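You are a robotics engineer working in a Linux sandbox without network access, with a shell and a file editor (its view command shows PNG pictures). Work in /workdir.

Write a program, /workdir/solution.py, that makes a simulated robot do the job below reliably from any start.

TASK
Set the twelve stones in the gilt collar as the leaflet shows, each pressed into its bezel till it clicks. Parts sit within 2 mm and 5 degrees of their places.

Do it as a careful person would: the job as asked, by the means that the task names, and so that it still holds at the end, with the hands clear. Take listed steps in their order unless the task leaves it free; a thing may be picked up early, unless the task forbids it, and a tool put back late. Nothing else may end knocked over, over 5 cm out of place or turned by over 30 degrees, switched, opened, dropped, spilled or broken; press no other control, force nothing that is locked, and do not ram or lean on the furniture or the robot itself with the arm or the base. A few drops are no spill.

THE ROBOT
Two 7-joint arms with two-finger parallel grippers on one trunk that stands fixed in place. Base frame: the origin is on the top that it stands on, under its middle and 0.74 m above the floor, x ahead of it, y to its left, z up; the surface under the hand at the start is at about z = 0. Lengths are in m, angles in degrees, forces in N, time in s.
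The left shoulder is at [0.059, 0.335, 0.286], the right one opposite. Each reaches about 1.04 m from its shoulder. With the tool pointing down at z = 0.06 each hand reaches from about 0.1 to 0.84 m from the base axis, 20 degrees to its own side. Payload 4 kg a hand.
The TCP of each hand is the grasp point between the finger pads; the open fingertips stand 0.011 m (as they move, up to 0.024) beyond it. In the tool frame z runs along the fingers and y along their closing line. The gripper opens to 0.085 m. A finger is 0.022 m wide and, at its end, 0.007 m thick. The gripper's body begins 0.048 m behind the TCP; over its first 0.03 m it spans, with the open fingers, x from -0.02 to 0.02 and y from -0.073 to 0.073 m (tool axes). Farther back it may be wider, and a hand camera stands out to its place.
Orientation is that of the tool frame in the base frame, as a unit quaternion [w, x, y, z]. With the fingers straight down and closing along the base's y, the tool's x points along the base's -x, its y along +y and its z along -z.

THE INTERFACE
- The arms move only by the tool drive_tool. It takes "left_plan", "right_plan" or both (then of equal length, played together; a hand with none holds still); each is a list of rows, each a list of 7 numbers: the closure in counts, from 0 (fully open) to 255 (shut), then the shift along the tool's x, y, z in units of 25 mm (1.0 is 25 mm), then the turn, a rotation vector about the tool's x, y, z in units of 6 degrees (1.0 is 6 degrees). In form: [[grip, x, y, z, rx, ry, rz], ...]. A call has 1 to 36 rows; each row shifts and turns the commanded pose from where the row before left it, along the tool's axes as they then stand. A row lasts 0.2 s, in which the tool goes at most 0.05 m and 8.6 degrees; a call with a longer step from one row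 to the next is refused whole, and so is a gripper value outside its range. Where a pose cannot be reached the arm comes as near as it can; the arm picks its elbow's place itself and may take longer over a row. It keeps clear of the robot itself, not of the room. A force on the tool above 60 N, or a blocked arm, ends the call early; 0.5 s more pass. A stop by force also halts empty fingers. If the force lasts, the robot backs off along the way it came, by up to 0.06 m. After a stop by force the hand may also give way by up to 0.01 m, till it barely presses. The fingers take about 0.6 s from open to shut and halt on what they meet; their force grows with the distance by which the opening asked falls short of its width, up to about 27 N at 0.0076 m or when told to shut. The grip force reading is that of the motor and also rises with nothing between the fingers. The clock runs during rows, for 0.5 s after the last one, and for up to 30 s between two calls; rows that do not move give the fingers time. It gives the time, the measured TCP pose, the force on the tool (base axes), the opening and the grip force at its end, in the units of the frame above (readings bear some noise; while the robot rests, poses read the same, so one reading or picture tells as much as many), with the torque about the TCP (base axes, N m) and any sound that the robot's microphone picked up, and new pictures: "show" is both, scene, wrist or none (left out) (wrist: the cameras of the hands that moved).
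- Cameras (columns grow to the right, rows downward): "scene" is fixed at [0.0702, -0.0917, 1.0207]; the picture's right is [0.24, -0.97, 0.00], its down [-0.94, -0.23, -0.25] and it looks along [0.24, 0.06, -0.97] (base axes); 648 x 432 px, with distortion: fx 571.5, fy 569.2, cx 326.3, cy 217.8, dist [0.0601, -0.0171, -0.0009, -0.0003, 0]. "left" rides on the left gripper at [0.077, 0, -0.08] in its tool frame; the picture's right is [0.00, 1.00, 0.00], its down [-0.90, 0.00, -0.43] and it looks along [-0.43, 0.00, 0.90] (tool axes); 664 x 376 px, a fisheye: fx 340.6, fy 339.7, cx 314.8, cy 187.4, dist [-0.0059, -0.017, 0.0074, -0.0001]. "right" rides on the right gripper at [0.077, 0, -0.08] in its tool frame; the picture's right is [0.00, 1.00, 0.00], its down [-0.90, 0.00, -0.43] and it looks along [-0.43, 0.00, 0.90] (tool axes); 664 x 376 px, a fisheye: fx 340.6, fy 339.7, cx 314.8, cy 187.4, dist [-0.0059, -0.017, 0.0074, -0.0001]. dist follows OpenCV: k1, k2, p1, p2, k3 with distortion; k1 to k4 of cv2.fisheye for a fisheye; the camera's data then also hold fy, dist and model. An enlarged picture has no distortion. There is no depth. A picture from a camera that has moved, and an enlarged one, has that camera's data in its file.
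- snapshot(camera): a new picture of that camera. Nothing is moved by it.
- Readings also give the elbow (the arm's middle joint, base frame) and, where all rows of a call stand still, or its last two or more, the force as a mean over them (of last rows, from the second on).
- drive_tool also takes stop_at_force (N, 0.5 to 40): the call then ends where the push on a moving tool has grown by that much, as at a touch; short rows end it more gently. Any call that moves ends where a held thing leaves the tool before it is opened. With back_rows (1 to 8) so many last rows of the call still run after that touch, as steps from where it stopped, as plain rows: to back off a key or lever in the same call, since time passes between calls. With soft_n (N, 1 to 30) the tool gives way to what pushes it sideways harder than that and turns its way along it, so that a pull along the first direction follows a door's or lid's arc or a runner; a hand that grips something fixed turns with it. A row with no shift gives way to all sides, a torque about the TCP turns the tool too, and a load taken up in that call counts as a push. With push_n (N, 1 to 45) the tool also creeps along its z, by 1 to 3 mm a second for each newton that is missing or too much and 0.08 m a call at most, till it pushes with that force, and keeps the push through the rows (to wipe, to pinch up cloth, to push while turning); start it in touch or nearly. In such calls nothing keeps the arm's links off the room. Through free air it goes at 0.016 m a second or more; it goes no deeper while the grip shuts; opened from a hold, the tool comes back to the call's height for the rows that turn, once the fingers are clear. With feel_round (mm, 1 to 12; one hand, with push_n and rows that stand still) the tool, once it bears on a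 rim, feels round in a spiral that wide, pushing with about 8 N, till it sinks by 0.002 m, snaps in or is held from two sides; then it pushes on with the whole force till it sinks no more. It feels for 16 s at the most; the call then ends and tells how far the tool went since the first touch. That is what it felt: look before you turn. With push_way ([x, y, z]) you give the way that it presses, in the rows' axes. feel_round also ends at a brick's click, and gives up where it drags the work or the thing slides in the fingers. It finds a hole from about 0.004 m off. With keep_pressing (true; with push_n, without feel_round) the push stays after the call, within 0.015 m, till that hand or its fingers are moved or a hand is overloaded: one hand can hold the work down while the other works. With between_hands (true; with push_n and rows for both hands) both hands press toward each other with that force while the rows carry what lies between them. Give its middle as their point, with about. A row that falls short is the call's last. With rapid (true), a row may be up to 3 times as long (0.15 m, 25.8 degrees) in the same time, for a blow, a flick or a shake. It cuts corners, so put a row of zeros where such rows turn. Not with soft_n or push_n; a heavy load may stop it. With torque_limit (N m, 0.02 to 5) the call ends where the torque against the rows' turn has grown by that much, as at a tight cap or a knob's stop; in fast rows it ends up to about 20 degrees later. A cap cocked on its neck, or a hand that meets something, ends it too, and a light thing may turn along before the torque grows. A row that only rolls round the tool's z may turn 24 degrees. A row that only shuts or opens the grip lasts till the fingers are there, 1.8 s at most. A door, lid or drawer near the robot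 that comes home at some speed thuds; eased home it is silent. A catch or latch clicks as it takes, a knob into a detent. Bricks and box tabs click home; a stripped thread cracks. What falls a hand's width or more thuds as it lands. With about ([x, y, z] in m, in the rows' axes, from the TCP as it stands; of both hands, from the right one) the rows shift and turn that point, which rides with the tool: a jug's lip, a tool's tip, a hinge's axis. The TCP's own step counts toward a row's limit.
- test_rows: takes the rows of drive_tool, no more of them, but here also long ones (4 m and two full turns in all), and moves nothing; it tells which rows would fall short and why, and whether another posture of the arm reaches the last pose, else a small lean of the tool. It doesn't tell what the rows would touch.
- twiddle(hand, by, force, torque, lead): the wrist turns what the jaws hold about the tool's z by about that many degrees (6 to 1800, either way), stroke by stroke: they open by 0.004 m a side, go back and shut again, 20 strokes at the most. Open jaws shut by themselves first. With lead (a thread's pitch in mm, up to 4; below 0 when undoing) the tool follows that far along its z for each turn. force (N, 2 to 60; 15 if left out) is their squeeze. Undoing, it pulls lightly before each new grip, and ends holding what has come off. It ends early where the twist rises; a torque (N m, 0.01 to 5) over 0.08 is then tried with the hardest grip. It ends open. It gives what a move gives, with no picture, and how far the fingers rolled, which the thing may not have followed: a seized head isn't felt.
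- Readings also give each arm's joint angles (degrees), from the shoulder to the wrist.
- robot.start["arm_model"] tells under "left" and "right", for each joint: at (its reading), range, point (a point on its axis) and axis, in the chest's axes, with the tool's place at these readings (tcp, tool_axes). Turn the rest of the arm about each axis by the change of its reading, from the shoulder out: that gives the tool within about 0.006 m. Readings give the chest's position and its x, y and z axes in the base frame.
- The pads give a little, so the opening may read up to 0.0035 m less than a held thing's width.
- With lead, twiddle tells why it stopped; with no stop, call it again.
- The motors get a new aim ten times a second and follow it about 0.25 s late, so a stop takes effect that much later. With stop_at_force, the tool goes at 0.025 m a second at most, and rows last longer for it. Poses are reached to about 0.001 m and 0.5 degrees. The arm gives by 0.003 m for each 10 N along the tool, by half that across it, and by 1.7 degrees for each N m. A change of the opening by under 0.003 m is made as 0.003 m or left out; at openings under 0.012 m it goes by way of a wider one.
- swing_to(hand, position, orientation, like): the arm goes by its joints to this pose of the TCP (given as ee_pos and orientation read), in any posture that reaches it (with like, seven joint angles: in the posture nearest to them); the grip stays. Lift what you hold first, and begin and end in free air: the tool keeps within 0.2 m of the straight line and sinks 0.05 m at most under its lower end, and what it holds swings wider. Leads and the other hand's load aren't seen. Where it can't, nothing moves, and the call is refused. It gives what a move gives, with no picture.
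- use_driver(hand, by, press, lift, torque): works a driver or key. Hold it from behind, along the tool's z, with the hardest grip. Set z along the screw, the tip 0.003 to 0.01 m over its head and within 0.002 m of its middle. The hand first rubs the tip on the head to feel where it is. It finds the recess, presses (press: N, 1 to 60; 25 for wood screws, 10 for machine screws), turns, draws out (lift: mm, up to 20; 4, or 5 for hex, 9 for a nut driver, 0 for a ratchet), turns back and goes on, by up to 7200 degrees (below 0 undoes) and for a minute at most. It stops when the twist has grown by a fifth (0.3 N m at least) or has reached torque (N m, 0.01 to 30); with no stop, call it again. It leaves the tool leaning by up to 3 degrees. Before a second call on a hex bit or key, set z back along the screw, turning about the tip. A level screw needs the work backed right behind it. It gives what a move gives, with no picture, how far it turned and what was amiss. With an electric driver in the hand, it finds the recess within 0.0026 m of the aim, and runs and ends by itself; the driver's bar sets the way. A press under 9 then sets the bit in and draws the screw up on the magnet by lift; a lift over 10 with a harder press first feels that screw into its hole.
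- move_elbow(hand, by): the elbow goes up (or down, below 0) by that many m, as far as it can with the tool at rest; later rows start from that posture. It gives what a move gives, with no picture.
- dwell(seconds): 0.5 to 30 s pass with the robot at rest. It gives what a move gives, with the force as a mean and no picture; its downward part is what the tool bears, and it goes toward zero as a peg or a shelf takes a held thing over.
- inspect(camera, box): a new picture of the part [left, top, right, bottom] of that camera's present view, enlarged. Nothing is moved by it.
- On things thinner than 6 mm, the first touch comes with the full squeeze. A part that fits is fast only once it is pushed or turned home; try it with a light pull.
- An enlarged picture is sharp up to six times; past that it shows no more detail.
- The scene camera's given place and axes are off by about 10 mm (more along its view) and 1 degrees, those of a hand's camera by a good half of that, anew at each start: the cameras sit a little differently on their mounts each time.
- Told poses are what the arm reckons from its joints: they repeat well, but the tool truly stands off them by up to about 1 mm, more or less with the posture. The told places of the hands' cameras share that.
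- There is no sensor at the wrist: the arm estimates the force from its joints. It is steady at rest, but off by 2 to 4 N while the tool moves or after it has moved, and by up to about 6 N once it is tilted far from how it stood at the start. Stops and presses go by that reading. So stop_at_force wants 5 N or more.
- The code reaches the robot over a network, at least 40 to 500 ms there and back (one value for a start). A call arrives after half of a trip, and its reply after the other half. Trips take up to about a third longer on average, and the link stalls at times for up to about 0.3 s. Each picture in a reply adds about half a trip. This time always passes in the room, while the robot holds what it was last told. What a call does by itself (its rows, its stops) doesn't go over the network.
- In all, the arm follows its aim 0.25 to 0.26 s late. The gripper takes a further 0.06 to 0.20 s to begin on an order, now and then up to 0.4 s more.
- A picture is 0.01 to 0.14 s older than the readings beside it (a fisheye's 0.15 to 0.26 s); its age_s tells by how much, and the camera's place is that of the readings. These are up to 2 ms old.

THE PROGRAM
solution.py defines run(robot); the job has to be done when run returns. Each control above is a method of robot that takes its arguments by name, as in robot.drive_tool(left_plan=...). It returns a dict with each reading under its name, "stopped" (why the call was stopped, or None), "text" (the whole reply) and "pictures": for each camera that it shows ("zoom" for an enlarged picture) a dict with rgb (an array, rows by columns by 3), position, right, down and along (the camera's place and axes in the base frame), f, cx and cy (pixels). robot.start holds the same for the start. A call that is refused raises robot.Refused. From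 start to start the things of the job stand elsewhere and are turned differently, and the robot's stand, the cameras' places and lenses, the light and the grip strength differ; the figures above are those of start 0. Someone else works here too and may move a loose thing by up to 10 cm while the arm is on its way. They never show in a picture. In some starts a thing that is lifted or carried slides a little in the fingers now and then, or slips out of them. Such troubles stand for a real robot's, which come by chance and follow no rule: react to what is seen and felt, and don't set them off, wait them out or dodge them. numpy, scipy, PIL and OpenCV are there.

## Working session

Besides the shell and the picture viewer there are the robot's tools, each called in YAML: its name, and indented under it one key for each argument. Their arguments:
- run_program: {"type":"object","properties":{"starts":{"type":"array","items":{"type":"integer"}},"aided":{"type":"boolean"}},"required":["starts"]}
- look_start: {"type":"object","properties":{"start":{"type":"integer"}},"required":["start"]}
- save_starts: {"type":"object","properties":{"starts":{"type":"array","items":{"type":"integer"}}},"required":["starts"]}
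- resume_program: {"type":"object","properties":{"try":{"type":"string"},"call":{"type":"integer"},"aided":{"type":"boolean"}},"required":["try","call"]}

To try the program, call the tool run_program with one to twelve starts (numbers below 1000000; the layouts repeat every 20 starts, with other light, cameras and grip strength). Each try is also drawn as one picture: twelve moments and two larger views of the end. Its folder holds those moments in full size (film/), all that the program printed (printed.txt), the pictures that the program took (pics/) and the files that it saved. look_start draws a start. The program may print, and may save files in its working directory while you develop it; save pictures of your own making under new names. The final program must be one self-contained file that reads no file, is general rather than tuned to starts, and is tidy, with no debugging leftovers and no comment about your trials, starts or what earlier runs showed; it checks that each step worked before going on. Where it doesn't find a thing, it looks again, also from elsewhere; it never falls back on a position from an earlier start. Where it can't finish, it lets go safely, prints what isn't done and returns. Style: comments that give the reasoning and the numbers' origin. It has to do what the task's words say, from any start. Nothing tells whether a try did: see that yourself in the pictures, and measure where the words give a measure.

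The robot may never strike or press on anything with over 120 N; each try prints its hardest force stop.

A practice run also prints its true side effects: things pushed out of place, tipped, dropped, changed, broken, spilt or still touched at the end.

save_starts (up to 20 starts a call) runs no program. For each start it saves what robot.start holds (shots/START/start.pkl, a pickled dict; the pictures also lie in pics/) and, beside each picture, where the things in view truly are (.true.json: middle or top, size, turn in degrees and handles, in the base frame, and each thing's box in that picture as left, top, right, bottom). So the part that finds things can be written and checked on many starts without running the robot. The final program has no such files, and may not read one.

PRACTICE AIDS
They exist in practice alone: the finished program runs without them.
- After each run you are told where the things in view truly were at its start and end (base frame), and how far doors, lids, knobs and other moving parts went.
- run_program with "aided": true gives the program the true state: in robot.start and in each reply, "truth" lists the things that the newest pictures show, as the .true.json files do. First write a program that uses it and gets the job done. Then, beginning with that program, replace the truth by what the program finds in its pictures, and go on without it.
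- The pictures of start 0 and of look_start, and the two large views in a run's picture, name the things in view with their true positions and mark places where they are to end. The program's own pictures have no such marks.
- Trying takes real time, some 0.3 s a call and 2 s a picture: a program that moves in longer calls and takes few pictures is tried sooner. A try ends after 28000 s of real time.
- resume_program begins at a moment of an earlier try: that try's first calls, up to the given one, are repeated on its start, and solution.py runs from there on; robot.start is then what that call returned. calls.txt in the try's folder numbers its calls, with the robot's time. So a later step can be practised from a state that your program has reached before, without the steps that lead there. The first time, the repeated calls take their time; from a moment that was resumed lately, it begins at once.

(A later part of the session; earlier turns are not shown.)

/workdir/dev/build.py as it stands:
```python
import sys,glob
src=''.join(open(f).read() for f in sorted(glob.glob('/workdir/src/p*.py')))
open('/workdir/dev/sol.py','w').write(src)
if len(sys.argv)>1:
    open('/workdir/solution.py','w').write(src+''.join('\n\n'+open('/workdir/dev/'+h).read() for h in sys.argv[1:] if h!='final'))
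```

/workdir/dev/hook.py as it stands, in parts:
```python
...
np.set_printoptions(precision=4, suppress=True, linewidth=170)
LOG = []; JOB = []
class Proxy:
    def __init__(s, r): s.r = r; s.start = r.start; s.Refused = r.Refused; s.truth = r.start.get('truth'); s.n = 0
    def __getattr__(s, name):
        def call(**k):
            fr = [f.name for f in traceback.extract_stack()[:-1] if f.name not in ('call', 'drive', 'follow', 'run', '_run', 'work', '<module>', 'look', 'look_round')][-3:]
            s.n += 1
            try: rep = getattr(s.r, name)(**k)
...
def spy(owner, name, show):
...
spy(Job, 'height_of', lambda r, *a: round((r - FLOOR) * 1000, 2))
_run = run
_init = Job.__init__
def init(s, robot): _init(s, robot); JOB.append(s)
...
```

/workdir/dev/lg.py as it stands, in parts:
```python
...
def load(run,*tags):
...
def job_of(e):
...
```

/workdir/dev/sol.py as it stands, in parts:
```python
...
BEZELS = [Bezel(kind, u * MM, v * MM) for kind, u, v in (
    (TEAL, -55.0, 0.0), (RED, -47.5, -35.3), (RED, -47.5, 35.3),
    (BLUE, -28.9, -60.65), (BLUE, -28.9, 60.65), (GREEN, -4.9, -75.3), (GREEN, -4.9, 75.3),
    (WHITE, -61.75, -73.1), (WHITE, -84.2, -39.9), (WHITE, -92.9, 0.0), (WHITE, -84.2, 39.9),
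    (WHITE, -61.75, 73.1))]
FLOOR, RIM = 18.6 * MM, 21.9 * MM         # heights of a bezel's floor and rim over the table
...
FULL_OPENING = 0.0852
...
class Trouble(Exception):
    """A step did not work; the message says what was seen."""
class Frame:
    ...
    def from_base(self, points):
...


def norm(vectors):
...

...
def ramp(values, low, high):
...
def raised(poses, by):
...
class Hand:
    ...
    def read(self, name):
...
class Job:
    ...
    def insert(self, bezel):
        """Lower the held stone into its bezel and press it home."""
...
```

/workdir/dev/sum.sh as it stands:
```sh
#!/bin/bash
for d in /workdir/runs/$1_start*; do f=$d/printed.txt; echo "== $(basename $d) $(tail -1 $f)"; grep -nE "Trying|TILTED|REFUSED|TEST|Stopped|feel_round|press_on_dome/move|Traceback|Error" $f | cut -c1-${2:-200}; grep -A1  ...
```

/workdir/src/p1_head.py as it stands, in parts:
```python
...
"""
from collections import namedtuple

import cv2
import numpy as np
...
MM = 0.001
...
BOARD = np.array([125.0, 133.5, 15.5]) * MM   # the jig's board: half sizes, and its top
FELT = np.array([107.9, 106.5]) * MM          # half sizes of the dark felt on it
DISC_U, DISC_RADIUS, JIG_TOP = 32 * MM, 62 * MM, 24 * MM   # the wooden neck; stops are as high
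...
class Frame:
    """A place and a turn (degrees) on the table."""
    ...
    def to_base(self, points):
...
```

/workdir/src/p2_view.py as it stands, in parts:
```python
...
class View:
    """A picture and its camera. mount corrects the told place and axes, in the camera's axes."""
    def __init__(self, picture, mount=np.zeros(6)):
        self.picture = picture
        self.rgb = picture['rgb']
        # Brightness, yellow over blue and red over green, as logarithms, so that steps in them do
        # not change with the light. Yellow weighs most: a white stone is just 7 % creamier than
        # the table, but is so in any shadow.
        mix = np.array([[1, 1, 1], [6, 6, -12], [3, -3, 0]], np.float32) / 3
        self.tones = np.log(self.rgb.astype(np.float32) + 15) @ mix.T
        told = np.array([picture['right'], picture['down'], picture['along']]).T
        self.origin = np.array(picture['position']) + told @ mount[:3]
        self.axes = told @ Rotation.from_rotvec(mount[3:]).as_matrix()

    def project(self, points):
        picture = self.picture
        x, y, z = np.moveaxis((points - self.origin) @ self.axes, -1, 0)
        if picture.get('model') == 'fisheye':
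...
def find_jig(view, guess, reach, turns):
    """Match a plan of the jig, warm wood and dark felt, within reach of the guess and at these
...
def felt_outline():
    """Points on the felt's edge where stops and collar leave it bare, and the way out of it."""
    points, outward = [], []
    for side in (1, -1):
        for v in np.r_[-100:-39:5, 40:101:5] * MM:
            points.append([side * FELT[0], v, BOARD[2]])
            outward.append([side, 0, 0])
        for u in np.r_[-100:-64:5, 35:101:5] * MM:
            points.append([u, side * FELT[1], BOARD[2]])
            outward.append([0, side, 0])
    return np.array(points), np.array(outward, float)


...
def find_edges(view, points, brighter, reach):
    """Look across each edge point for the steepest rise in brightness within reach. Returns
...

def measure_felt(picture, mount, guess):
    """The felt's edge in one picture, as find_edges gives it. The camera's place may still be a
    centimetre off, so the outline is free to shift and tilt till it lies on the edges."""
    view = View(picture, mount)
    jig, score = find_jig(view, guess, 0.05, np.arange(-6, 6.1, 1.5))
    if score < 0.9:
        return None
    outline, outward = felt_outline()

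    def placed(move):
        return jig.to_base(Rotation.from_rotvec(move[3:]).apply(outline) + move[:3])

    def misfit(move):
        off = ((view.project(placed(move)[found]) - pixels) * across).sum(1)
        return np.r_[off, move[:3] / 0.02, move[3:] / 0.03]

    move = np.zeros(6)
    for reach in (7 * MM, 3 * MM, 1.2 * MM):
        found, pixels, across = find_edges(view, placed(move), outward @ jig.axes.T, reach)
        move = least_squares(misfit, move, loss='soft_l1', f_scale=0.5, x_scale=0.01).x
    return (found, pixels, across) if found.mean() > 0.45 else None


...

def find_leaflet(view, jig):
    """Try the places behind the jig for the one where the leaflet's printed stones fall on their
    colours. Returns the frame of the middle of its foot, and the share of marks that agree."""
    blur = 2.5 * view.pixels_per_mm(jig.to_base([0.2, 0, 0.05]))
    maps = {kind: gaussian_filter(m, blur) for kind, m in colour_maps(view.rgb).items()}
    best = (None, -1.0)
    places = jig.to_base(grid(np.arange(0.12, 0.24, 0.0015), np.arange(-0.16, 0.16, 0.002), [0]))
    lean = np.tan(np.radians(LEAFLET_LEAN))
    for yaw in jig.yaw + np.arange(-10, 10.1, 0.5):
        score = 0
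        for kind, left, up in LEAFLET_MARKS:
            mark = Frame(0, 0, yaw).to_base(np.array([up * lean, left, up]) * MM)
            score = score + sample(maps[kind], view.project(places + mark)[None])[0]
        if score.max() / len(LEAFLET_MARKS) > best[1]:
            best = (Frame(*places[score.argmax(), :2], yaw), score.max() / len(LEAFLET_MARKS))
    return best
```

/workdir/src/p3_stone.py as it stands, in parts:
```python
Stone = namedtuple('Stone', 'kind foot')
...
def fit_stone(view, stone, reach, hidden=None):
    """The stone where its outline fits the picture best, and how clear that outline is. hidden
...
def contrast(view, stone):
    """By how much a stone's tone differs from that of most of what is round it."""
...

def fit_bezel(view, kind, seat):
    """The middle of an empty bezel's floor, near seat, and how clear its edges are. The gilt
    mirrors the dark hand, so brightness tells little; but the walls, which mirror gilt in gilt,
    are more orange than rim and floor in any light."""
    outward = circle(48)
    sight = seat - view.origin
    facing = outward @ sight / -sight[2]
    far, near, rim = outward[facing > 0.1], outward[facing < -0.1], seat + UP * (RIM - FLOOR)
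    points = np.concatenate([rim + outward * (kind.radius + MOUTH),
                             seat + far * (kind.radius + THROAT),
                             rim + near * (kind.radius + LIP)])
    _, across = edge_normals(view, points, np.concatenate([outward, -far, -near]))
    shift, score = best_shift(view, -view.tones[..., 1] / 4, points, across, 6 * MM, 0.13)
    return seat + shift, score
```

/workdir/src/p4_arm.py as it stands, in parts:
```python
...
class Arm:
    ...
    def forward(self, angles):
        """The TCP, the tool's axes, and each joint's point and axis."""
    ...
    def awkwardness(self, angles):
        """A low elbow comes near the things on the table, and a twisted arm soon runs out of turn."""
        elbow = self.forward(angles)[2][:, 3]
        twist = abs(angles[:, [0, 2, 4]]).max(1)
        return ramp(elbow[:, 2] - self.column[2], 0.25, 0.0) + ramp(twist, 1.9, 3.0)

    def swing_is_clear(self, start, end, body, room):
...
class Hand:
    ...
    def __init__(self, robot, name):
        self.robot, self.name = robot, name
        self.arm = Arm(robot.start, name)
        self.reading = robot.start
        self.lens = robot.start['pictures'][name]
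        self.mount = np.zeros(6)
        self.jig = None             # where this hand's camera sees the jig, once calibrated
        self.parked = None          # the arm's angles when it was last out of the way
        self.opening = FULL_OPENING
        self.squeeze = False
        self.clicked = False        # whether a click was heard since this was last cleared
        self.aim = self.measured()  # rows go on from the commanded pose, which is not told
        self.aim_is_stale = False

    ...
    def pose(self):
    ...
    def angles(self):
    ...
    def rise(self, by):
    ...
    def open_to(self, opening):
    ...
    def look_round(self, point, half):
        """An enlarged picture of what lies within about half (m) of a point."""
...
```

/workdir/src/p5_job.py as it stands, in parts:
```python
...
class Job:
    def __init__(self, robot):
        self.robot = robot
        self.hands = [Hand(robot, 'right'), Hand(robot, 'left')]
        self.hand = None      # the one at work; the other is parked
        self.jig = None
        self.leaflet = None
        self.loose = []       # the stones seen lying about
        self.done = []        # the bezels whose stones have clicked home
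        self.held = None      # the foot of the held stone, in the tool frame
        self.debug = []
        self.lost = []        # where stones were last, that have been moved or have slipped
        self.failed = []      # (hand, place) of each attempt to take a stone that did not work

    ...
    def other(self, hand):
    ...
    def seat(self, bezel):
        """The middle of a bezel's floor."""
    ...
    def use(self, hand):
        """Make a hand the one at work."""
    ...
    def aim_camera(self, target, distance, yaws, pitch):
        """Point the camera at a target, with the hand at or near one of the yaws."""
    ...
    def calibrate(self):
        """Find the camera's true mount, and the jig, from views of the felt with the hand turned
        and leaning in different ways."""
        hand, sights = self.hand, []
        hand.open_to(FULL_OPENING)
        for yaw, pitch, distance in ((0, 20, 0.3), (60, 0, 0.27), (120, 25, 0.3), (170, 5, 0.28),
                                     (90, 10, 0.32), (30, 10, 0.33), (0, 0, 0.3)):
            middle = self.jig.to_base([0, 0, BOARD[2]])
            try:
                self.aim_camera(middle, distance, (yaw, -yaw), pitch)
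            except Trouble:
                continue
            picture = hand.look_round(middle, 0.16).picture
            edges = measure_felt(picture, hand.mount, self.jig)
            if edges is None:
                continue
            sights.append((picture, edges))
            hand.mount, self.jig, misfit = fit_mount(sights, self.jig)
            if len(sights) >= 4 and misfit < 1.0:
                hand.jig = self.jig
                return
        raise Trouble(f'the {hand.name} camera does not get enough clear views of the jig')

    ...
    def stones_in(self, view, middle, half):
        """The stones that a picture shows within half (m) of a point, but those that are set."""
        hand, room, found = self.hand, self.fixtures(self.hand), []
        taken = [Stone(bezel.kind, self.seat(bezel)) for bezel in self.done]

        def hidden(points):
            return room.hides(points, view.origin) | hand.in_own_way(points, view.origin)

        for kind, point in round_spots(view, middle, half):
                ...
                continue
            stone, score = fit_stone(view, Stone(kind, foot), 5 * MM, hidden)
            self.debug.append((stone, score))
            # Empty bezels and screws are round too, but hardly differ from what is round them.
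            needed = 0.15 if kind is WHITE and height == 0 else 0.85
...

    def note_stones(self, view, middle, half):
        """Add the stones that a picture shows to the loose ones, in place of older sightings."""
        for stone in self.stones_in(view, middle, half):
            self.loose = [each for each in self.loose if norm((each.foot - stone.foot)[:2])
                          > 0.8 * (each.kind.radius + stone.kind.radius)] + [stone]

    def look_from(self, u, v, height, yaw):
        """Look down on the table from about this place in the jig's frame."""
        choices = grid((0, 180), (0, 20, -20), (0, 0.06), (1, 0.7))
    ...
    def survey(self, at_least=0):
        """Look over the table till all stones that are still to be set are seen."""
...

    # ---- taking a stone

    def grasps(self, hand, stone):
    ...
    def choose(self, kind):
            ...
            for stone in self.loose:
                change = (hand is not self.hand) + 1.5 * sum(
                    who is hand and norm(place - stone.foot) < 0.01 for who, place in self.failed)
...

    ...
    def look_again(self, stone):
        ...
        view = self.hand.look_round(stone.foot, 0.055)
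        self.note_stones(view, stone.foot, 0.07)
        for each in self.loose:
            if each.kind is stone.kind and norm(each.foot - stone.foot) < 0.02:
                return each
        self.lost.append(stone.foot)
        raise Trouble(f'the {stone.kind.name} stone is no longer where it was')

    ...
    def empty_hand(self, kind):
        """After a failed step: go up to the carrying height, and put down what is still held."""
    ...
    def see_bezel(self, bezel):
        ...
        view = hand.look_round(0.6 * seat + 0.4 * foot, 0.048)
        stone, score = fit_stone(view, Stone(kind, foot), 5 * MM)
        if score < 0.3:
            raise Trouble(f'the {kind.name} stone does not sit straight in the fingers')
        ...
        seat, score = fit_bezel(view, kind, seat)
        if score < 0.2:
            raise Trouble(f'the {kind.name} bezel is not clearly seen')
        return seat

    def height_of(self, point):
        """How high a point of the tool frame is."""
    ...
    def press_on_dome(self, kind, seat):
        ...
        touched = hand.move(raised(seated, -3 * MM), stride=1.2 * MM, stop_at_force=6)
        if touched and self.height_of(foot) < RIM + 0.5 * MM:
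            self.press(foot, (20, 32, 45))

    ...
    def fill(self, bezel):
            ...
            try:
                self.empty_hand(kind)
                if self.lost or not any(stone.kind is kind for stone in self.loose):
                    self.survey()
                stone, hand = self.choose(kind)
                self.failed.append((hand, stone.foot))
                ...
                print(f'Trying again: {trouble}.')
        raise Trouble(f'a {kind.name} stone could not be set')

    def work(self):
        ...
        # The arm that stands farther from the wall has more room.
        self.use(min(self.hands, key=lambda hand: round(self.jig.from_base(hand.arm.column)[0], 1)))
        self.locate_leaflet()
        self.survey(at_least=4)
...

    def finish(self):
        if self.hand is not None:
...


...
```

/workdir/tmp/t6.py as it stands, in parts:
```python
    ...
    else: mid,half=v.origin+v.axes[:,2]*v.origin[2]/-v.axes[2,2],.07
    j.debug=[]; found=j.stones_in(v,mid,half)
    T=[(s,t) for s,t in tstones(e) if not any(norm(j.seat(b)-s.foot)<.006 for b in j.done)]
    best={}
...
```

```bash
cd /workdir; python3 - <<'E'
import pickle,os,numpy as np,cv2
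for lay in range(20):
    row=[]
    for s in (lay,1000+lay,1020+lay,1040+lay):
        f=f'shots/{s}/start.pkl'
        if not os.path.exists(f): row.append(' '*30); continue
        st=pickle.load(open(f,'rb'))
        row.append(' '.join('%s%3d/%.2f'%(c[0],np.median(p['rgb']),(p['rgb'].min(-1)>=248).mean()) for c,p in sorted(st['pictures'].items())))
    print('%2d'%lay,' | '.join(row))
ims=[]
for s in (11,1011,1031,1051,14,1034,1054):
    st=pickle.load(open(f'shots/{s}/start.pkl','rb')); print(s,st['left_ee_pos'],st['right_ee_pos'])
    ims.append(np.hstack([cv2.resize(st['pictures'][c]['rgb'],(400,226)) for c in('left','right','scene')]))
cv2.imwrite('tmp/a.png',np.vstack(ims)[:,:,::-1])
E
```

```text
 0 l144/0.01 r157/0.00 s144/0.00 | l148/0.00 r151/0.00 s141/0.00 | l122/0.00 r124/0.00 s137/0.00 | l103/0.00 r153/0.00 s130/0.00
 1 l110/0.00 r157/0.00 s153/0.01 | l154/0.00 r155/0.00 s160/0.01 | l184/0.00 r167/0.00 s155/0.01 | l162/0.00 r127/0.00 s146/0.00
 2 l121/0.00 r151/0.01 s142/0.01 | l133/0.00 r132/0.00 s110/0.00 | l104/0.00 r140/0.00 s117/0.00 | l100/0.00 r142/0.00 s120/0.00
 3 l126/0.00 r140/0.00 s149/0.00 | l152/0.01 r159/0.00 s146/0.00 | l118/0.00 r137/0.00 s142/0.01 | l143/0.01 r160/0.00 s151/0.00
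 4 l119/0.00 r152/0.00 s137/0.00 | l111/0.00 r149/0.00 s135/0.00 | l117/0.00 r143/0.00 s124/0.00 | l137/0.00 r173/0.01 s148/0.00
 5 l162/0.03 r179/0.10 s162/0.11 | l130/0.00 r155/0.00 s134/0.00 | l106/0.00 r128/0.00 s 90/0.00 | l113/0.00 r148/0.01 s133/0.00
 6 l109/0.00 r126/0.00 s138/0.00 | l124/0.00 r160/0.00 s137/0.00 | l129/0.00 r115/0.00 s124/0.00 | l113/0.00 r133/0.00 s151/0.00
 7 l125/0.00 r168/0.01 s159/0.00 | l111/0.00 r143/0.00 s117/0.00 | l125/0.00 r144/0.00 s126/0.00 | l103/0.00 r136/0.00 s123/0.00
 8 l 95/0.00 r127/0.00 s 96/0.00 | l150/0.00 r171/0.10 s155/0.02 | l127/0.00 r126/0.00 s135/0.00 | l118/0.00 r132/0.00 s115/0.00
 9 l131/0.00 r134/0.00 s127/0.00 | l125/0.00 r158/0.00 s218/0.18 | l146/0.00 r179/0.08 s122/0.00 | l169/0.04 r144/0.00 s118/0.00
10 l104/0.00 r116/0.00 s145/0.00 | l102/0.00 r139/0.00 s118/0.00 | l109/0.00 r176/0.10 s148/0.00 | l110/0.00 r140/0.00 s 99/0.00
11 l254/0.56 r124/0.00 s136/0.00 | l134/0.00 r139/0.00 s134/0.00 | l125/0.00 r144/0.00 s128/0.00 | l137/0.00 r129/0.00 s121/0.00
12 l118/0.00 r155/0.00 s160/0.00 | l134/0.00 r131/0.00 s171/0.00 | l109/0.00 r122/0.00 s132/0.00 | l133/0.00 r160/0.00 s150/0.00
13 l107/0.00 r128/0.00 s105/0.00 | l144/0.00 r136/0.00 s136/0.00 | l139/0.01 r121/0.00 s176/0.04 | l150/0.00 r139/0.00 s166/0.00
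14 l104/0.00 r154/0.00 s109/0.00 |                                | l121/0.00 r111/0.00 s116/0.00 | l 96/0.00 r114/0.00 s102/0.00
15 l131/0.00 r138/0.00 s127/0.00 | l123/0.00 r101/0.00 s137/0.00 | l129/0.00 r149/0.00 s140/0.00 | l144/0.00 r149/0.00 s133/0.00
16 l145/0.01 r156/0.00 s154/0.00 | l124/0.00 r158/0.00 s130/0.00 | l128/0.00 r151/0.00 s151/0.05 | l116/0.00 r122/0.00 s121/0.00
17 l132/0.00 r136/0.00 s113/0.00 | l123/0.00 r130/0.00 s106/0.00 | l180/0.03 r178/0.02 s161/0.00 | l148/0.00 r139/0.00 s157/0.00
18 l113/0.00 r160/0.01 s154/0.01 | l129/0.00 r161/0.00 s151/0.00 | l127/0.00 r146/0.00 s133/0.00 | l105/0.00 r145/0.00 s124/0.00
19 l108/0.00 r141/0.00 s123/0.00 | l134/0.00 r134/0.00 s150/0.00 | l119/0.00 r132/0.00 s122/0.00 | l122/0.00 r147/0.00 s144/0.00
11 [0.4869, 0.2412, 0.2573] [0.4282, -0.1671, 0.2872]
1011 [0.4347, 0.1528, 0.2984] [0.4982, -0.2169, 0.2905]
1031 [0.4265, 0.1724, 0.3333] [0.4363, -0.1451, 0.2912]
1051 [0.4986, 0.2171, 0.2776] [0.4336, -0.1526, 0.2556]
14 [0.4681, 0.2755, 0.3361] [0.434, -0.1522, 0.2812]
1034 [0.4669, 0.278, 0.2933] [0.4219, -0.1827, 0.3414]
1054 [0.4989, 0.2158, 0.2743] [0.4469, -0.1086, 0.3167]
```

View /workdir/tmp/a.png

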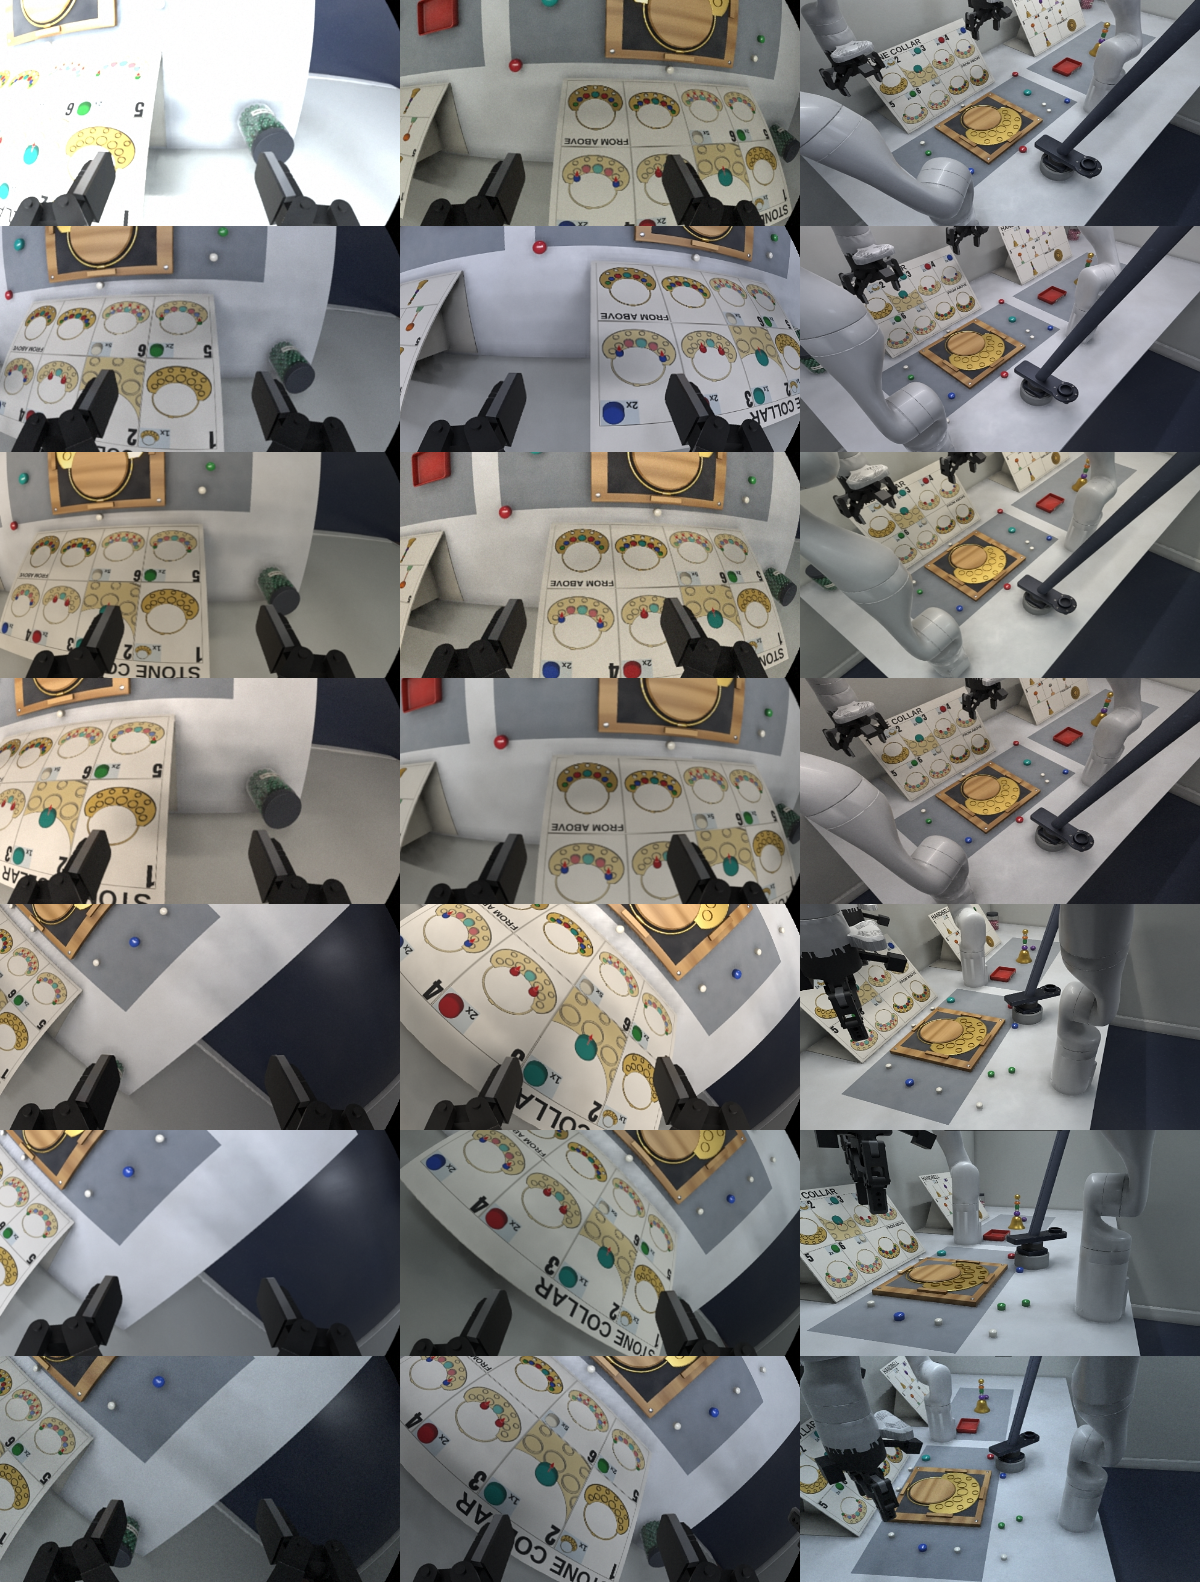

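```bash
cd /workdir; python3 - <<'E'
import re
p='src/p2_view.py'; s=open(p).read()
a=s.index('def measure_felt'); b=s.index('def find_leaflet')
s=s[:a]+'''def displaced(points, move):
    """Points after a small turn move[3:] and a shift move[:3]."""
    return Rotation.from_rotvec(move[3:]).apply(points) + move[:3]


def measure_felt(picture, mount, guess):
    """The felt's edge in one picture, as find_edges gives it, or None. The camera's place may
    still be a centimetre off, so the outline is free to shift and tilt till it lies on edges."""
    view = View(picture, mount)
    jig, score = find_jig(view, guess, 0.05, np.arange(-6, 6.1, 1.5))
    if score < 0.45:   # in an overexposed picture the wood is white, and only the felt scores
        return None
    outline, outward = felt_outline()

    def misfit(move):
        points = jig.to_base(displaced(outline[found], move))
        off = ((view.project(points) - pixels) * across).sum(1)
        return np.r_[off, move[:3] / 0.02, move[3:] / 0.03]

    move = np.zeros(6)
    for reach in (12 * MM, 6 * MM, 3 * MM, 1.2 * MM):
        points = jig.to_base(displaced(outline, move))
        found, pixels, across = find_edges(view, points, outward @ jig.axes.T, reach)
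        move = least_squares(misfit, move, loss='soft_l1', f_scale=0.5, x_scale=0.01).x
    on_edge = abs(misfit(move)[:-6]) < 1.0
    return (found, pixels, across) if on_edge.sum() > 0.6 * len(outline) else None


def fit_mount(sights, jig):
    """The camera's mount and the jig's frame that explain the felt's edges in all the sights
    (picture, edges), and the largest misfit of a whole sight. All misfits are in units of their
    usual size: half a pixel for an edge; 4 mm and 8 mrad for the mount; and 1 mm and 3 mrad for
    the error of the arm's own reckoning, which differs from sight to sight."""
    outline, _ = felt_outline()

    def misfit(values):
        mount, frame, errors = values[:6], Frame(*values[6:9]), values[9:].reshape(-1, 6)
        offs = []
        for (picture, (found, pixels, across)), error in zip(sights, errors):
            points = frame.to_base(displaced(outline[found], error))
            offs.append(((View(picture, mount).project(points) - pixels) * across).sum(1))
        # The arctangent keeps a few wrong edges from counting much.
        return np.r_[np.arctan(np.concatenate(offs) / 0.5), mount / np.repeat([0.004, 0.008], 3),
                     (errors / np.repeat([0.001, 0.003], 3)).ravel()]

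    count = 6 * len(sights)
    fit = least_squares(misfit, np.r_[np.zeros(6), jig.values, np.zeros(count)],
                        x_scale=[0.01] * 8 + [1.0] + [0.01] * count)
    return fit.x[:6], Frame(*fit.x[6:9]), float(abs(fit.fun[-count:]).max())


'''+s[b:]
s=s.replace("points.append([side * FELT[0], v, BOARD[2]])","points.append([side * FELT[0], v, FELT[2]])").replace("points.append([u, side * FELT[1], BOARD[2]])","points.append([u, side * FELT[1], FELT[2]])")
s=s.replace('''        self.picture = picture
        self.rgb = picture['rgb']
        # Brightness, yellow over blue and red over green, as logarithms, so that steps in them do
        # not change with the light. Yellow weighs most: a white stone is just 7 % creamier than
        # the table, but is so in any shadow.
        mix = np.array([[1, 1, 1], [6, 6, -12], [3, -3, 0]], np.float32) / 3
        self.tones = np.log(self.rgb.astype(np.float32) + 15) @ mix.T
        told = np.array([picture['right'], picture['down'], picture['along']]).T
        self.origin = np.array(picture['position']) + told @ mount[:3]
        self.axes = told @ Rotation.from_rotvec(mount[3:]).as_matrix()
''','''        self.picture = picture
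        self.rgb = picture['rgb']
        told = np.array([picture['right'], picture['down'], picture['along']]).T
        self.origin = np.array(picture['position']) + told @ mount[:3]
        self.axes = told @ Rotation.from_rotvec(mount[3:]).as_matrix()

    @cached_property
    def tones(self):
        """Brightness, yellow over blue and red over green, as logarithms, so that steps in them
        do not change with the light. Yellow weighs most: a white stone is just 7 % creamier than
        the table, but is so in any shadow."""
        mix = np.array([[1, 1, 1], [6, 6, -12], [3, -3, 0]], np.float32) / 3
        return np.log(self.rgb.astype(np.float32) + 15) @ mix.T
''')
open(p,'w').write(s)
p='src/p1_head.py'; s=open(p).read()
s=s.replace("from collections import namedtuple\n","from collections import namedtuple\nfrom functools import cached_property\n")
s=s.replace("FELT = np.array([107.9, 106.5]) * MM          # half sizes of the dark felt on it","FELT = np.array([107.9, 106.5, 17.0]) * MM    # the edge of the dark felt on it, likewise")
open(p,'w').write(s)
E
python3 dev/build.py
cat > tmp/c4.py <<'E'
import sys,time; sys.path.insert(0,'/workdir/dev')
from lg import *
M=pickle.load(open('/workdir/tmp/mounts.pkl','rb'))
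D=[]
for run in sys.argv[1:]:
  A=load(run,'calibrate')
  for hand in ('right','left'):
    E=[e for e in A if e['hand']==hand][:7]
    if not E: continue
    jig=E[0]['J']; m=np.zeros(6); S=[]; row=[]; t=time.time()
    for e in E:
        ed=measure_felt(e['pic'],m,jig); row.append(ed and round(ed[0].mean(),2))
        if ed is None: continue
        S.append((e['pic'],ed)); m,jig,mis=fit_mount(S,jig); row.append('(%.1f)'%mis)
        if len(S)>=4: break
    d=(m-M[run,hand])*1000 if (run,hand) in M else m*np.nan
    print(run,hand[0],*row,jig.values,d.round(1),'%.1fs'%(time.time()-t)); D.append(d)
print(np.nanmean(D,0),np.nanstd(D,0))
E
python3 tmp/c4.py 10.5 10.6 10.7 10.8 10.9 10.10 10.11 10.12 9.1 9.2 9.3 9.4
```

```text
10.5 r 1.0 (0.5) 1.0 (0.3) 1.0 (0.5) 0.96 (0.7) [ 0.384 -0.009 -0.036] [-0.1  0.6  0.3  2.  -0.3  0.7] 0.8s
10.5 l 0.92 (0.4) 1.0 (0.3) 0.99 (0.3) 1.0 (0.4) [ 0.383 -0.009 -0.214] [nan nan nan nan nan nan] 0.8s
10.6 r 0.93 (0.4) 0.97 (0.9) 0.99 (0.9) 0.93 (1.0) [ 0.383 -0.06  -0.505] [ 1.5 -0.   1.6 -0.6 -6.7  6.1] 0.8s
10.6 l 1.0 (0.2) 1.0 (0.5) 1.0 (0.7) 0.95 (1.0) [ 0.384 -0.06   0.166] [ 1.3 -1.4  0.3 -3.9 -3.   0.3] 0.7s
10.7 r 1.0 (0.3) 1.0 (0.6) 1.0 (1.0) 1.0 (1.4) [ 0.384 -0.01  -0.568] [ 1.1  0.4  0.  -0.7 -3.2 10.2] 0.8s
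10.7 l 1.0 (0.6) 1.0 (0.5) 0.99 (1.0) 0.94 (1.0) [ 0.384 -0.009 -0.271] [nan nan nan nan nan nan] 0.7s
10.8 r 0.97 (0.2) 1.0 (0.6) 1.0 (1.7) 0.96 (2.1) [ 0.384 -0.01   0.076] [ 0.4 -1.6  1.6 -3.3 -3.  -6. ] 0.8s
10.8 l 1.0 (0.5) 1.0 (0.5) 1.0 (0.6) 0.95 (0.7) [ 0.384 -0.011 -0.151] [ 0.3  0.4  0.7  2.  -0.8  0.1] 0.7s
10.9 r 1.0 (0.4) 1.0 (0.5) 1.0 (0.4) 0.96 (0.5) [ 0.384 -0.06  -0.095] [0.4 0.  0.2 0.8 0.5 2.2] 0.8s
10.9 l 1.0 (0.8) 1.0 (0.5) 0.98 (0.4) 0.99 (0.4) [ 0.384 -0.06  -0.089] [nan nan nan nan nan nan] 0.8s
10.10 r 1.0 (0.2) 1.0 (0.7) 1.0 (0.9) 0.96 (0.8) [ 0.333  0.04  -0.164] [-0.2  1.3 -0.7  2.9  0.3  3.1] 0.7s
10.10 l 0.93 (0.7) 1.0 (0.5) 1.0 (0.4) 0.97 (0.5) [ 0.334  0.042 -0.09 ] [ 0.1 -0.5  0.4 -2.3 -1.6  4.4] 0.8s
10.11 r 0.9 (0.6) 1.0 (0.4) 1.0 (0.6) 0.95 (0.6) [ 0.282 -0.01  -0.502] [ 0.8  1.5 -0.6  4.7 -2.4  8.6] 0.8s
10.11 l 0.97 (0.6) 1.0 (0.7) 1.0 (0.9) 0.94 (0.8) [ 0.283 -0.01  -0.292] [-1.8 -0.7 -0.8 -0.8  5.1  4.2] 0.7s
10.12 r 0.92 (0.4) 1.0 (0.5) 0.97 (0.4) 0.99 (0.5) [ 0.333  0.04  -0.014] [ 0.3  1.1  0.   2.8 -1.3  0.7] 0.7s
10.12 l 0.96 (0.1) 1.0 (0.3) 1.0 (0.6) 1.0 (0.7) [ 0.333  0.04  -0.219] [nan nan nan nan nan nan] 0.8s
9.1 r 1.0 (0.1) 0.99 (0.6) 1.0 (0.5) 0.95 (1.1) [ 0.283 -0.01   0.287] [-1.6 -0.3 -0.6 -0.8  4.8 -4.7] 0.8s
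9.1 l 1.0 (0.3) 1.0 (0.8) 1.0 (1.0) 0.96 (1.0) [ 0.284 -0.011  0.002] [-0.2 -0.4  0.9 -0.9 -0.3 -2.6] 0.8s
9.2 r 1.0 (0.4) 1.0 (0.4) 1.0 (0.5) 0.95 (0.6) [0.384 0.089 0.287] [ 1.1  0.5 -0.3  1.1 -1.8 -5.2] 0.7s
9.2 l 1.0 (0.3) 1.0 (0.3) 0.99 (0.3) 0.93 (0.4) [0.384 0.091 0.023] [nan nan nan nan nan nan] 0.7s
9.3 r 1.0 (0.5) 1.0 (0.4) 1.0 (0.6) 1.0 (0.8) [ 0.333 -0.059 -0.083] [-0.1  2.  -0.3  4.8 -0.3  1.6] 0.8s
9.3 l 1.0 (0.3) 1.0 (0.7) 1.0 (0.7) 0.96 (0.7) [ 0.332 -0.06   0.323] [-0.5 -1.3  0.4 -4.9  2.6 -5. ] 0.7s
9.4 r 0.93 (0.5) 1.0 (0.3) 1.0 (0.7) 0.95 (0.9) [ 0.283 -0.01  -0.198] [ 0.4  1.  -0.4  2.3 -0.8  3.6] 0.7s
9.4 l 0.98 (0.5) 1.0 (0.5) 1.0 (0.5) 0.98 (0.6) [ 0.283 -0.01  -0.001] [-0.7 -0.2  0.  -1.2  0.9  0.1] 0.7s
[ 0.13   0.12   0.146  0.211 -0.597  1.186] [0.857 0.966 0.686 2.678 2.703 4.45 ]
```

```bash
cd /workdir; python3 - <<'E'
def edit(p,*pairs):
    s=open(p).read()
    for a,b in pairs:
        assert s.count(a)==1,(p,a,s.count(a)); s=s.replace(a,b)
    open(p,'w').write(s)
edit('src/p3_stone.py',("points, across, 6 * MM, 0.13)","points, across, 9 * MM, 0.13)"))
edit('src/p4_arm.py',
('''        """A low elbow comes near the things on the table, and a twisted arm soon runs out of turn."""
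        elbow = self.forward(angles)[2][:, 3]
        twist = abs(angles[:, [0, 2, 4]]).max(1)
        return ramp(elbow[:, 2] - self.column[2], 0.25, 0.0) + ramp(twist, 1.9, 3.0)
''','''        """A low elbow comes near the things on the table. An arm that is twisted, or bent
        backward at the shoulder, soon runs out of turn."""
        elbow = self.forward(angles)[2][:, 3]
        twist = abs(angles[:, [0, 2, 4]]).max(1)
        return (ramp(elbow[:, 2] - self.column[2], 0.25, 0.0) + ramp(twist, 1.9, 3.0)
                + 1.2 * ramp(angles[:, 1], -0.05, -0.4))
'''),
('''        self.parked = None ''','''        # A cost for using this hand, which grows where its camera fails or is overexposed.
        self.doubt = 6.0 * float((self.lens['rgb'].min(-1) > 247).mean())
        self.parked = None '''))
edit('src/p5_job.py',
("        self.debug = []\n",""),
("            self.debug.append((stone, score))\n",""),
('''        hand, sights = self.hand, []
        hand.open_to(FULL_OPENING)''','''        hand, jig, sights = self.hand, self.jig, []
        hand.open_to(FULL_OPENING)'''),
('''            middle = self.jig.to_base([0, 0, BOARD[2]])
''','''            middle = jig.to_base([0, 0, BOARD[2]])
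'''),
('''            edges = measure_felt(picture, hand.mount, self.jig)
''','''            edges = measure_felt(picture, hand.mount, jig)
'''),
('''            hand.mount, self.jig, misfit = fit_mount(sights, self.jig)
            if len(sights) >= 4 and misfit < 1.0:
                hand.jig = self.jig
                return
        raise''','''            hand.mount, jig, misfit = fit_mount(sights, jig)
            if misfit > 3.5:   # one of the sights is wrong, and it may be any of them
                hand.mount, jig, sights = np.zeros(6), self.jig, []
            elif len(sights) == 1:
                self.jig = jig if self.other(hand).jig is None else self.jig
            elif len(sights) == 4:
                hand.jig = jig
                return
        hand.doubt += 3
        raise'''),
('''        """Add the stones that a picture shows to the loose ones, in place of older sightings."""
        for stone in self.stones_in(view, middle, half):
            self.loose = [each for each in self.loose if norm((each.foot - stone.foot)[:2])
                          > 0.8 * (each.kind.radius + stone.kind.radius)] + [stone]
''','''        """Add the stones that a picture shows to the loose ones, in place of older sightings."""
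        seen = self.stones_in(view, middle, half)
        self.loose = [old for old in self.loose
                      if all(norm((old.foot - new.foot)[:2]) > old.kind.radius + new.kind.radius
                             for new in seen)] + seen
        return seen
'''),
('''        self.note_stones(view, stone.foot, 0.07)
        for each in self.loose:
            if each.kind is stone.kind and norm(each.foot - stone.foot) < 0.02:
                return each
        self.lost''','''        seen = self.note_stones(view, stone.foot, 0.07)
        for each in sorted(seen, key=lambda each: norm(each.foot - stone.foot)):
            if each.kind is stone.kind and norm(each.foot - stone.foot) < 0.02:
                return each
        self.lost'''),
("                change = (hand is not self.hand) + 1.5 * sum(","                change = (hand is not self.hand) + hand.doubt + 1.5 * sum("),
("        stone, score = fit_stone(view, Stone(kind, foot), 5 * MM)\n        if score < 0.3:","        stone, score = fit_stone(view, Stone(kind, foot), 8 * MM)\n        if score < 0.3:"),
('''        if score < 0.2:
            raise''','''        if score < 0.25:
            hand.doubt += 1
            raise'''),
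("self.height_of(foot) < RIM + 0.5 * MM","self.height_of(foot) < RIM - 0.5 * MM"),
('''                if self.lost or not any(stone.kind is kind for stone in self.loose):
                    self.survey()
''','''                self.find(kind)
'''),
('''    # ---- taking a stone
''','''    def find(self, kind):
        """Look for what was lost; with no stone of this kind in sight, with both cameras."""
        def none_seen():
            return not any(stone.kind is kind for stone in self.loose)

        if self.lost or none_seen():
            self.survey()
        if none_seen():
            self.use(self.other(self.hand))
            self.survey()

    # ---- taking a stone
'''),
('''        self.use(min(self.hands, key=lambda hand: round(self.jig.from_base(hand.arm.column)[0], 1)))
''','''        first, second = sorted(self.hands, key=lambda hand: (
            hand.doubt > 1.5, round(self.jig.from_base(hand.arm.column)[0], 1)))
        try:
            self.use(first)
        except Trouble as trouble:
            print(f'Trying the other hand: {trouble}.')
            self.use(second)
'''),
)
s=open('src/p5_job.py').read()
s=s[:s.index('    def finish(self)')]+'''    def check(self):
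        """Look at the collar, and keep as done only the bezels that are seen to hold their stones."""
        self.hand.open_to(FULL_OPENING)
        middle, unseen = self.jig.to_base([-0.045, 0, RIM]), self.done
        for yaw, pitch in ((0, 20), (90, 10), (180, 10)):
            self.aim_camera(middle, 0.22, (yaw, -yaw), pitch)
            view = self.hand.look_round(middle, 0.1)
            unseen = [bezel for bezel in unseen if not is_seated(view, bezel.kind, self.seat(bezel))]
            if not unseen:
                break
        self.done = [bezel for bezel in self.done if bezel not in unseen]

    def let_go(self):
        """Leave a hand that could not put its stone down, or is still low, empty and clear."""
        hand = self.hand
        if hand is None:
            return
        if self.held is not None:
            drop = self.height_of(self.held) + 3 * MM
            hand.move(raised(hand.pose(), -drop), stride=3 * MM, stop_at_force=6)
            hand.open_to(hand.opening + 5 * MM)
            self.held = None
        if hand.pose()[2] < 0.1:
            hand.rise(0.12 - hand.pose()[2])


def run(robot):
    job = Job(robot)
    try:
        job.work()
        job.check()
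    except (Trouble, robot.Refused) as trouble:
        print(f'Stopped: {trouble}.')
    job.let_go()
    left = [bezel.kind.name for bezel in BEZELS if bezel not in job.done]
    print(f'Not set: {", ".join(left)}.' if left else 'All twelve stones are set.')
'''
s=s.replace('''        raise Trouble(f'a {kind.name} stone could not be set')''','''        self.empty_hand(kind)
        raise Trouble(f'a {kind.name} stone could not be set')''')
open('src/p5_job.py','w').write(s)
edit('src/p3_stone.py',('''def fit_bezel(''','''def is_seated(view, kind, seat):
    """Whether a stone of this kind shows in the bezel at seat."""
    stone, score = fit_stone(view, Stone(kind, seat), 7 * MM)
    return score > 0.3 and contrast(view, stone) > 0.6


def fit_bezel('''))
E
python3 dev/build.py
cat > tmp/f1.py <<'E'
import sys,time; sys.path.insert(0,'/workdir/dev')
from lg import *
for run in sys.argv[1:]:
  for e in load(run,'finish','check')+load(run,'calibrate')[:1]:
    j=job_of(e); v=e['view']; r=[]
    for b in BEZELS:
        st,sc=fit_stone(v,Stone(b.kind,j.seat(b)),7*MM); r.append('%.2f/%.1f'%(sc,contrast(v,st)))
    print(run,e['tag'][:3],*r)
E
python3 tmp/f1.py 10.5 10.6 10.7 10.8 10.9 10.10 10.11 10.12 9.1 9.2 9.3 9.4
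```

```text
10.5 fin 0.85/2.6 0.77/1.5 0.79/1.8 0.80/3.4 0.82/4.0 0.74/1.3 0.76/1.2 0.78/1.2 0.55/0.6 0.84/2.2 0.47/0.9 0.73/1.1
10.5 cal 0.77/0.2 0.75/0.1 0.73/0.1 0.68/0.4 0.69/0.3 0.72/0.2 0.70/0.0 0.73/0.1 0.70/0.2 0.74/0.1 0.77/0.1 0.73/0.1
10.6 fin 0.87/4.0 0.78/1.4 0.78/1.4 0.85/5.1 0.85/5.2 0.75/1.6 0.78/1.8 0.86/2.0 0.24/0.8 0.85/2.3 0.56/1.1 0.84/1.8
10.6 cal 0.13/0.3 0.09/0.1 0.19/0.1 0.13/0.0 0.79/0.1 0.27/0.1 0.22/0.2 0.43/0.0 0.12/0.1 0.17/0.1 0.24/0.2 0.19/0.1
10.7 fin 0.85/2.7 0.76/1.5 0.76/1.7 0.77/3.5 0.82/4.2 0.76/1.3 0.76/1.3 0.80/1.2 0.57/0.4 0.84/2.3 0.54/1.0 0.81/1.4
10.7 cal 0.70/0.3 0.71/0.4 0.64/0.7 0.73/0.3 0.70/0.2 0.68/0.2 0.71/0.0 0.71/0.1 0.70/0.2 0.75/0.2 0.74/0.1 0.72/0.2
10.8 fin 0.81/2.9 0.74/1.5 0.72/1.4 0.78/4.6 0.79/5.8 0.73/1.7 0.69/2.0 0.73/0.8 0.78/0.9 0.82/1.1 0.79/1.0 0.82/1.6
10.8 cal 0.80/0.1 0.79/0.2 0.79/0.1 0.74/0.1 0.77/0.1 0.76/0.1 0.74/0.2 0.79/0.1 0.78/0.1 0.77/0.2 0.76/0.1 0.76/0.1
10.9 fin 0.84/2.6 0.82/1.6 0.82/1.7 0.80/3.5 0.84/4.3 0.79/1.3 0.73/1.3 0.76/1.1 0.39/0.7 0.83/2.2 0.33/0.5 0.77/1.4
10.9 cal 0.77/0.4 0.74/0.2 0.74/0.5 0.79/0.1 0.75/0.1 0.72/0.1 0.73/0.0 0.72/0.0 0.70/0.1 0.82/0.2 0.75/0.1 0.72/0.2
10.10 fin 0.88/3.7 0.77/1.5 0.77/1.5 0.85/5.5 0.85/5.7 0.76/2.0 0.78/2.0 0.83/1.6 0.83/1.6 0.87/1.6 0.82/1.6 0.85/2.1
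10.10 cal 0.22/0.1 0.18/0.1 0.22/0.2 0.15/0.1 0.20/0.1 0.15/0.1 0.13/0.0 0.22/0.1 0.23/0.1 0.22/0.1 0.22/0.1 0.17/0.1
10.11 fin 0.88/3.4 0.76/1.5 0.77/1.4 0.82/5.4 0.83/5.6 0.74/2.0 0.75/2.0 0.82/1.5 0.84/1.8 0.87/1.4 0.76/1.1 0.80/1.3
10.11 cal 0.11/0.1 0.13/0.2 0.13/0.2 0.21/0.2 0.09/0.2 0.29/0.2 0.15/0.2 0.14/0.1 0.11/0.2 0.21/0.2 0.13/0.9 0.14/0.1
10.12 fin 0.83/3.0 0.76/1.6 0.75/1.6 0.79/3.5 0.82/4.4 0.74/1.4 0.74/1.3 0.76/0.9 0.73/1.4 0.83/2.1 0.23/0.8 0.79/1.4
10.12 cal 0.73/0.2 0.73/0.3 0.72/0.2 0.72/0.1 0.70/0.2 0.72/0.0 0.74/0.0 0.69/0.0 0.76/0.0 0.77/0.2 0.74/0.0 0.72/0.2
9.1 fin 0.86/2.2 0.81/1.8 0.84/2.3 0.78/3.2 0.82/3.4 0.81/1.2 0.77/1.1 0.74/0.8 0.41/1.0 0.83/2.2 0.50/0.9 0.69/0.6
9.1 cal 0.23/0.3 0.15/0.1 0.36/0.1 0.17/0.1 0.39/0.2 0.17/0.4 0.24/0.3 0.19/0.3 0.15/0.3 0.18/0.4 0.31/0.2 0.40/0.2
9.2 fin 0.84/2.7 0.75/1.7 0.76/1.7 0.76/3.4 0.81/4.0 0.77/1.3 0.76/1.2 0.73/0.8 0.54/1.1 0.83/2.2 0.48/0.8 0.82/1.4
9.2 cal 0.72/0.1 0.69/0.6 0.66/0.8 0.70/0.3 0.70/0.1 0.72/0.2 0.74/0.0 0.70/0.1 0.74/0.3 0.68/0.2 0.75/0.1 0.67/0.2
9.3 fin 0.85/2.6 0.79/1.5 0.77/1.9 0.79/3.4 0.81/3.9 0.78/1.3 0.76/1.2 0.80/1.2 0.60/1.3 0.84/2.3 0.36/0.9 0.76/0.9
9.3 cal 0.78/0.2 0.74/0.1 0.77/0.2 0.72/0.1 0.76/0.1 0.73/0.2 0.71/0.2 0.72/0.2 0.69/0.1 0.73/0.1 0.77/0.2 0.71/0.1
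9.4 fin 0.85/3.0 0.77/1.4 0.79/1.4 0.85/5.7 0.84/5.2 0.74/2.0 0.78/1.9 0.83/1.7 0.84/1.7 0.81/0.9 0.67/0.4 0.76/1.2
9.4 cal 0.26/0.3 0.18/0.2 0.21/0.1 0.21/0.4 0.28/0.3 0.27/0.2 0.21/0.3 0.12/0.1 0.08/0.2 0.06/0.2 0.15/0.1 0.21/0.1
```

```bash
cd /workdir; python3 - <<'E'
s=open('dev/hook.py').read()
s=s.replace("LOG = []; JOB = []\n","LOG = []; JOB = []\nimport builtins\nOUT = open('log.txt', 'w')\ndef print(*a, **k):\n    builtins.print(*a, file=OUT, flush=True)\n    if isinstance(a[0], str) and a[0][:3] in ('Try', 'Sto', 'Not', 'All'): builtins.print(*a)\n")
s=s.replace("_run = run\n","spy(G, 'is_seated', lambda r, *a: r)\n_run = run\n")
open('dev/hook.py','w').write(s)
s=open('dev/sum.sh').read().replace('printed.txt','log.txt').replace('Traceback|Error','Traceback|Error|thud|is_seated False|leaves|left the')
open('dev/sum.sh','w').write(s)
s=open('tmp/t6.py').read()
s=s.replace("j.debug=[]; found=","import sol; j.debug=[]; _f=fit_stone\n    def ff(*a):\n        r=_f(*a); j.debug.append(r); return r\n    sol.fit_stone=ff; found=").replace("    T=[(s,t)","    sol.fit_stone=_f\n    T=[(s,t)")
open('tmp/t6.py','w').write(s)
E
python3 dev/build.py hook.py; python3 -m pyflakes solution.py 2>&1 | head
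```

```text
python3.13: No module named pyflakes
```

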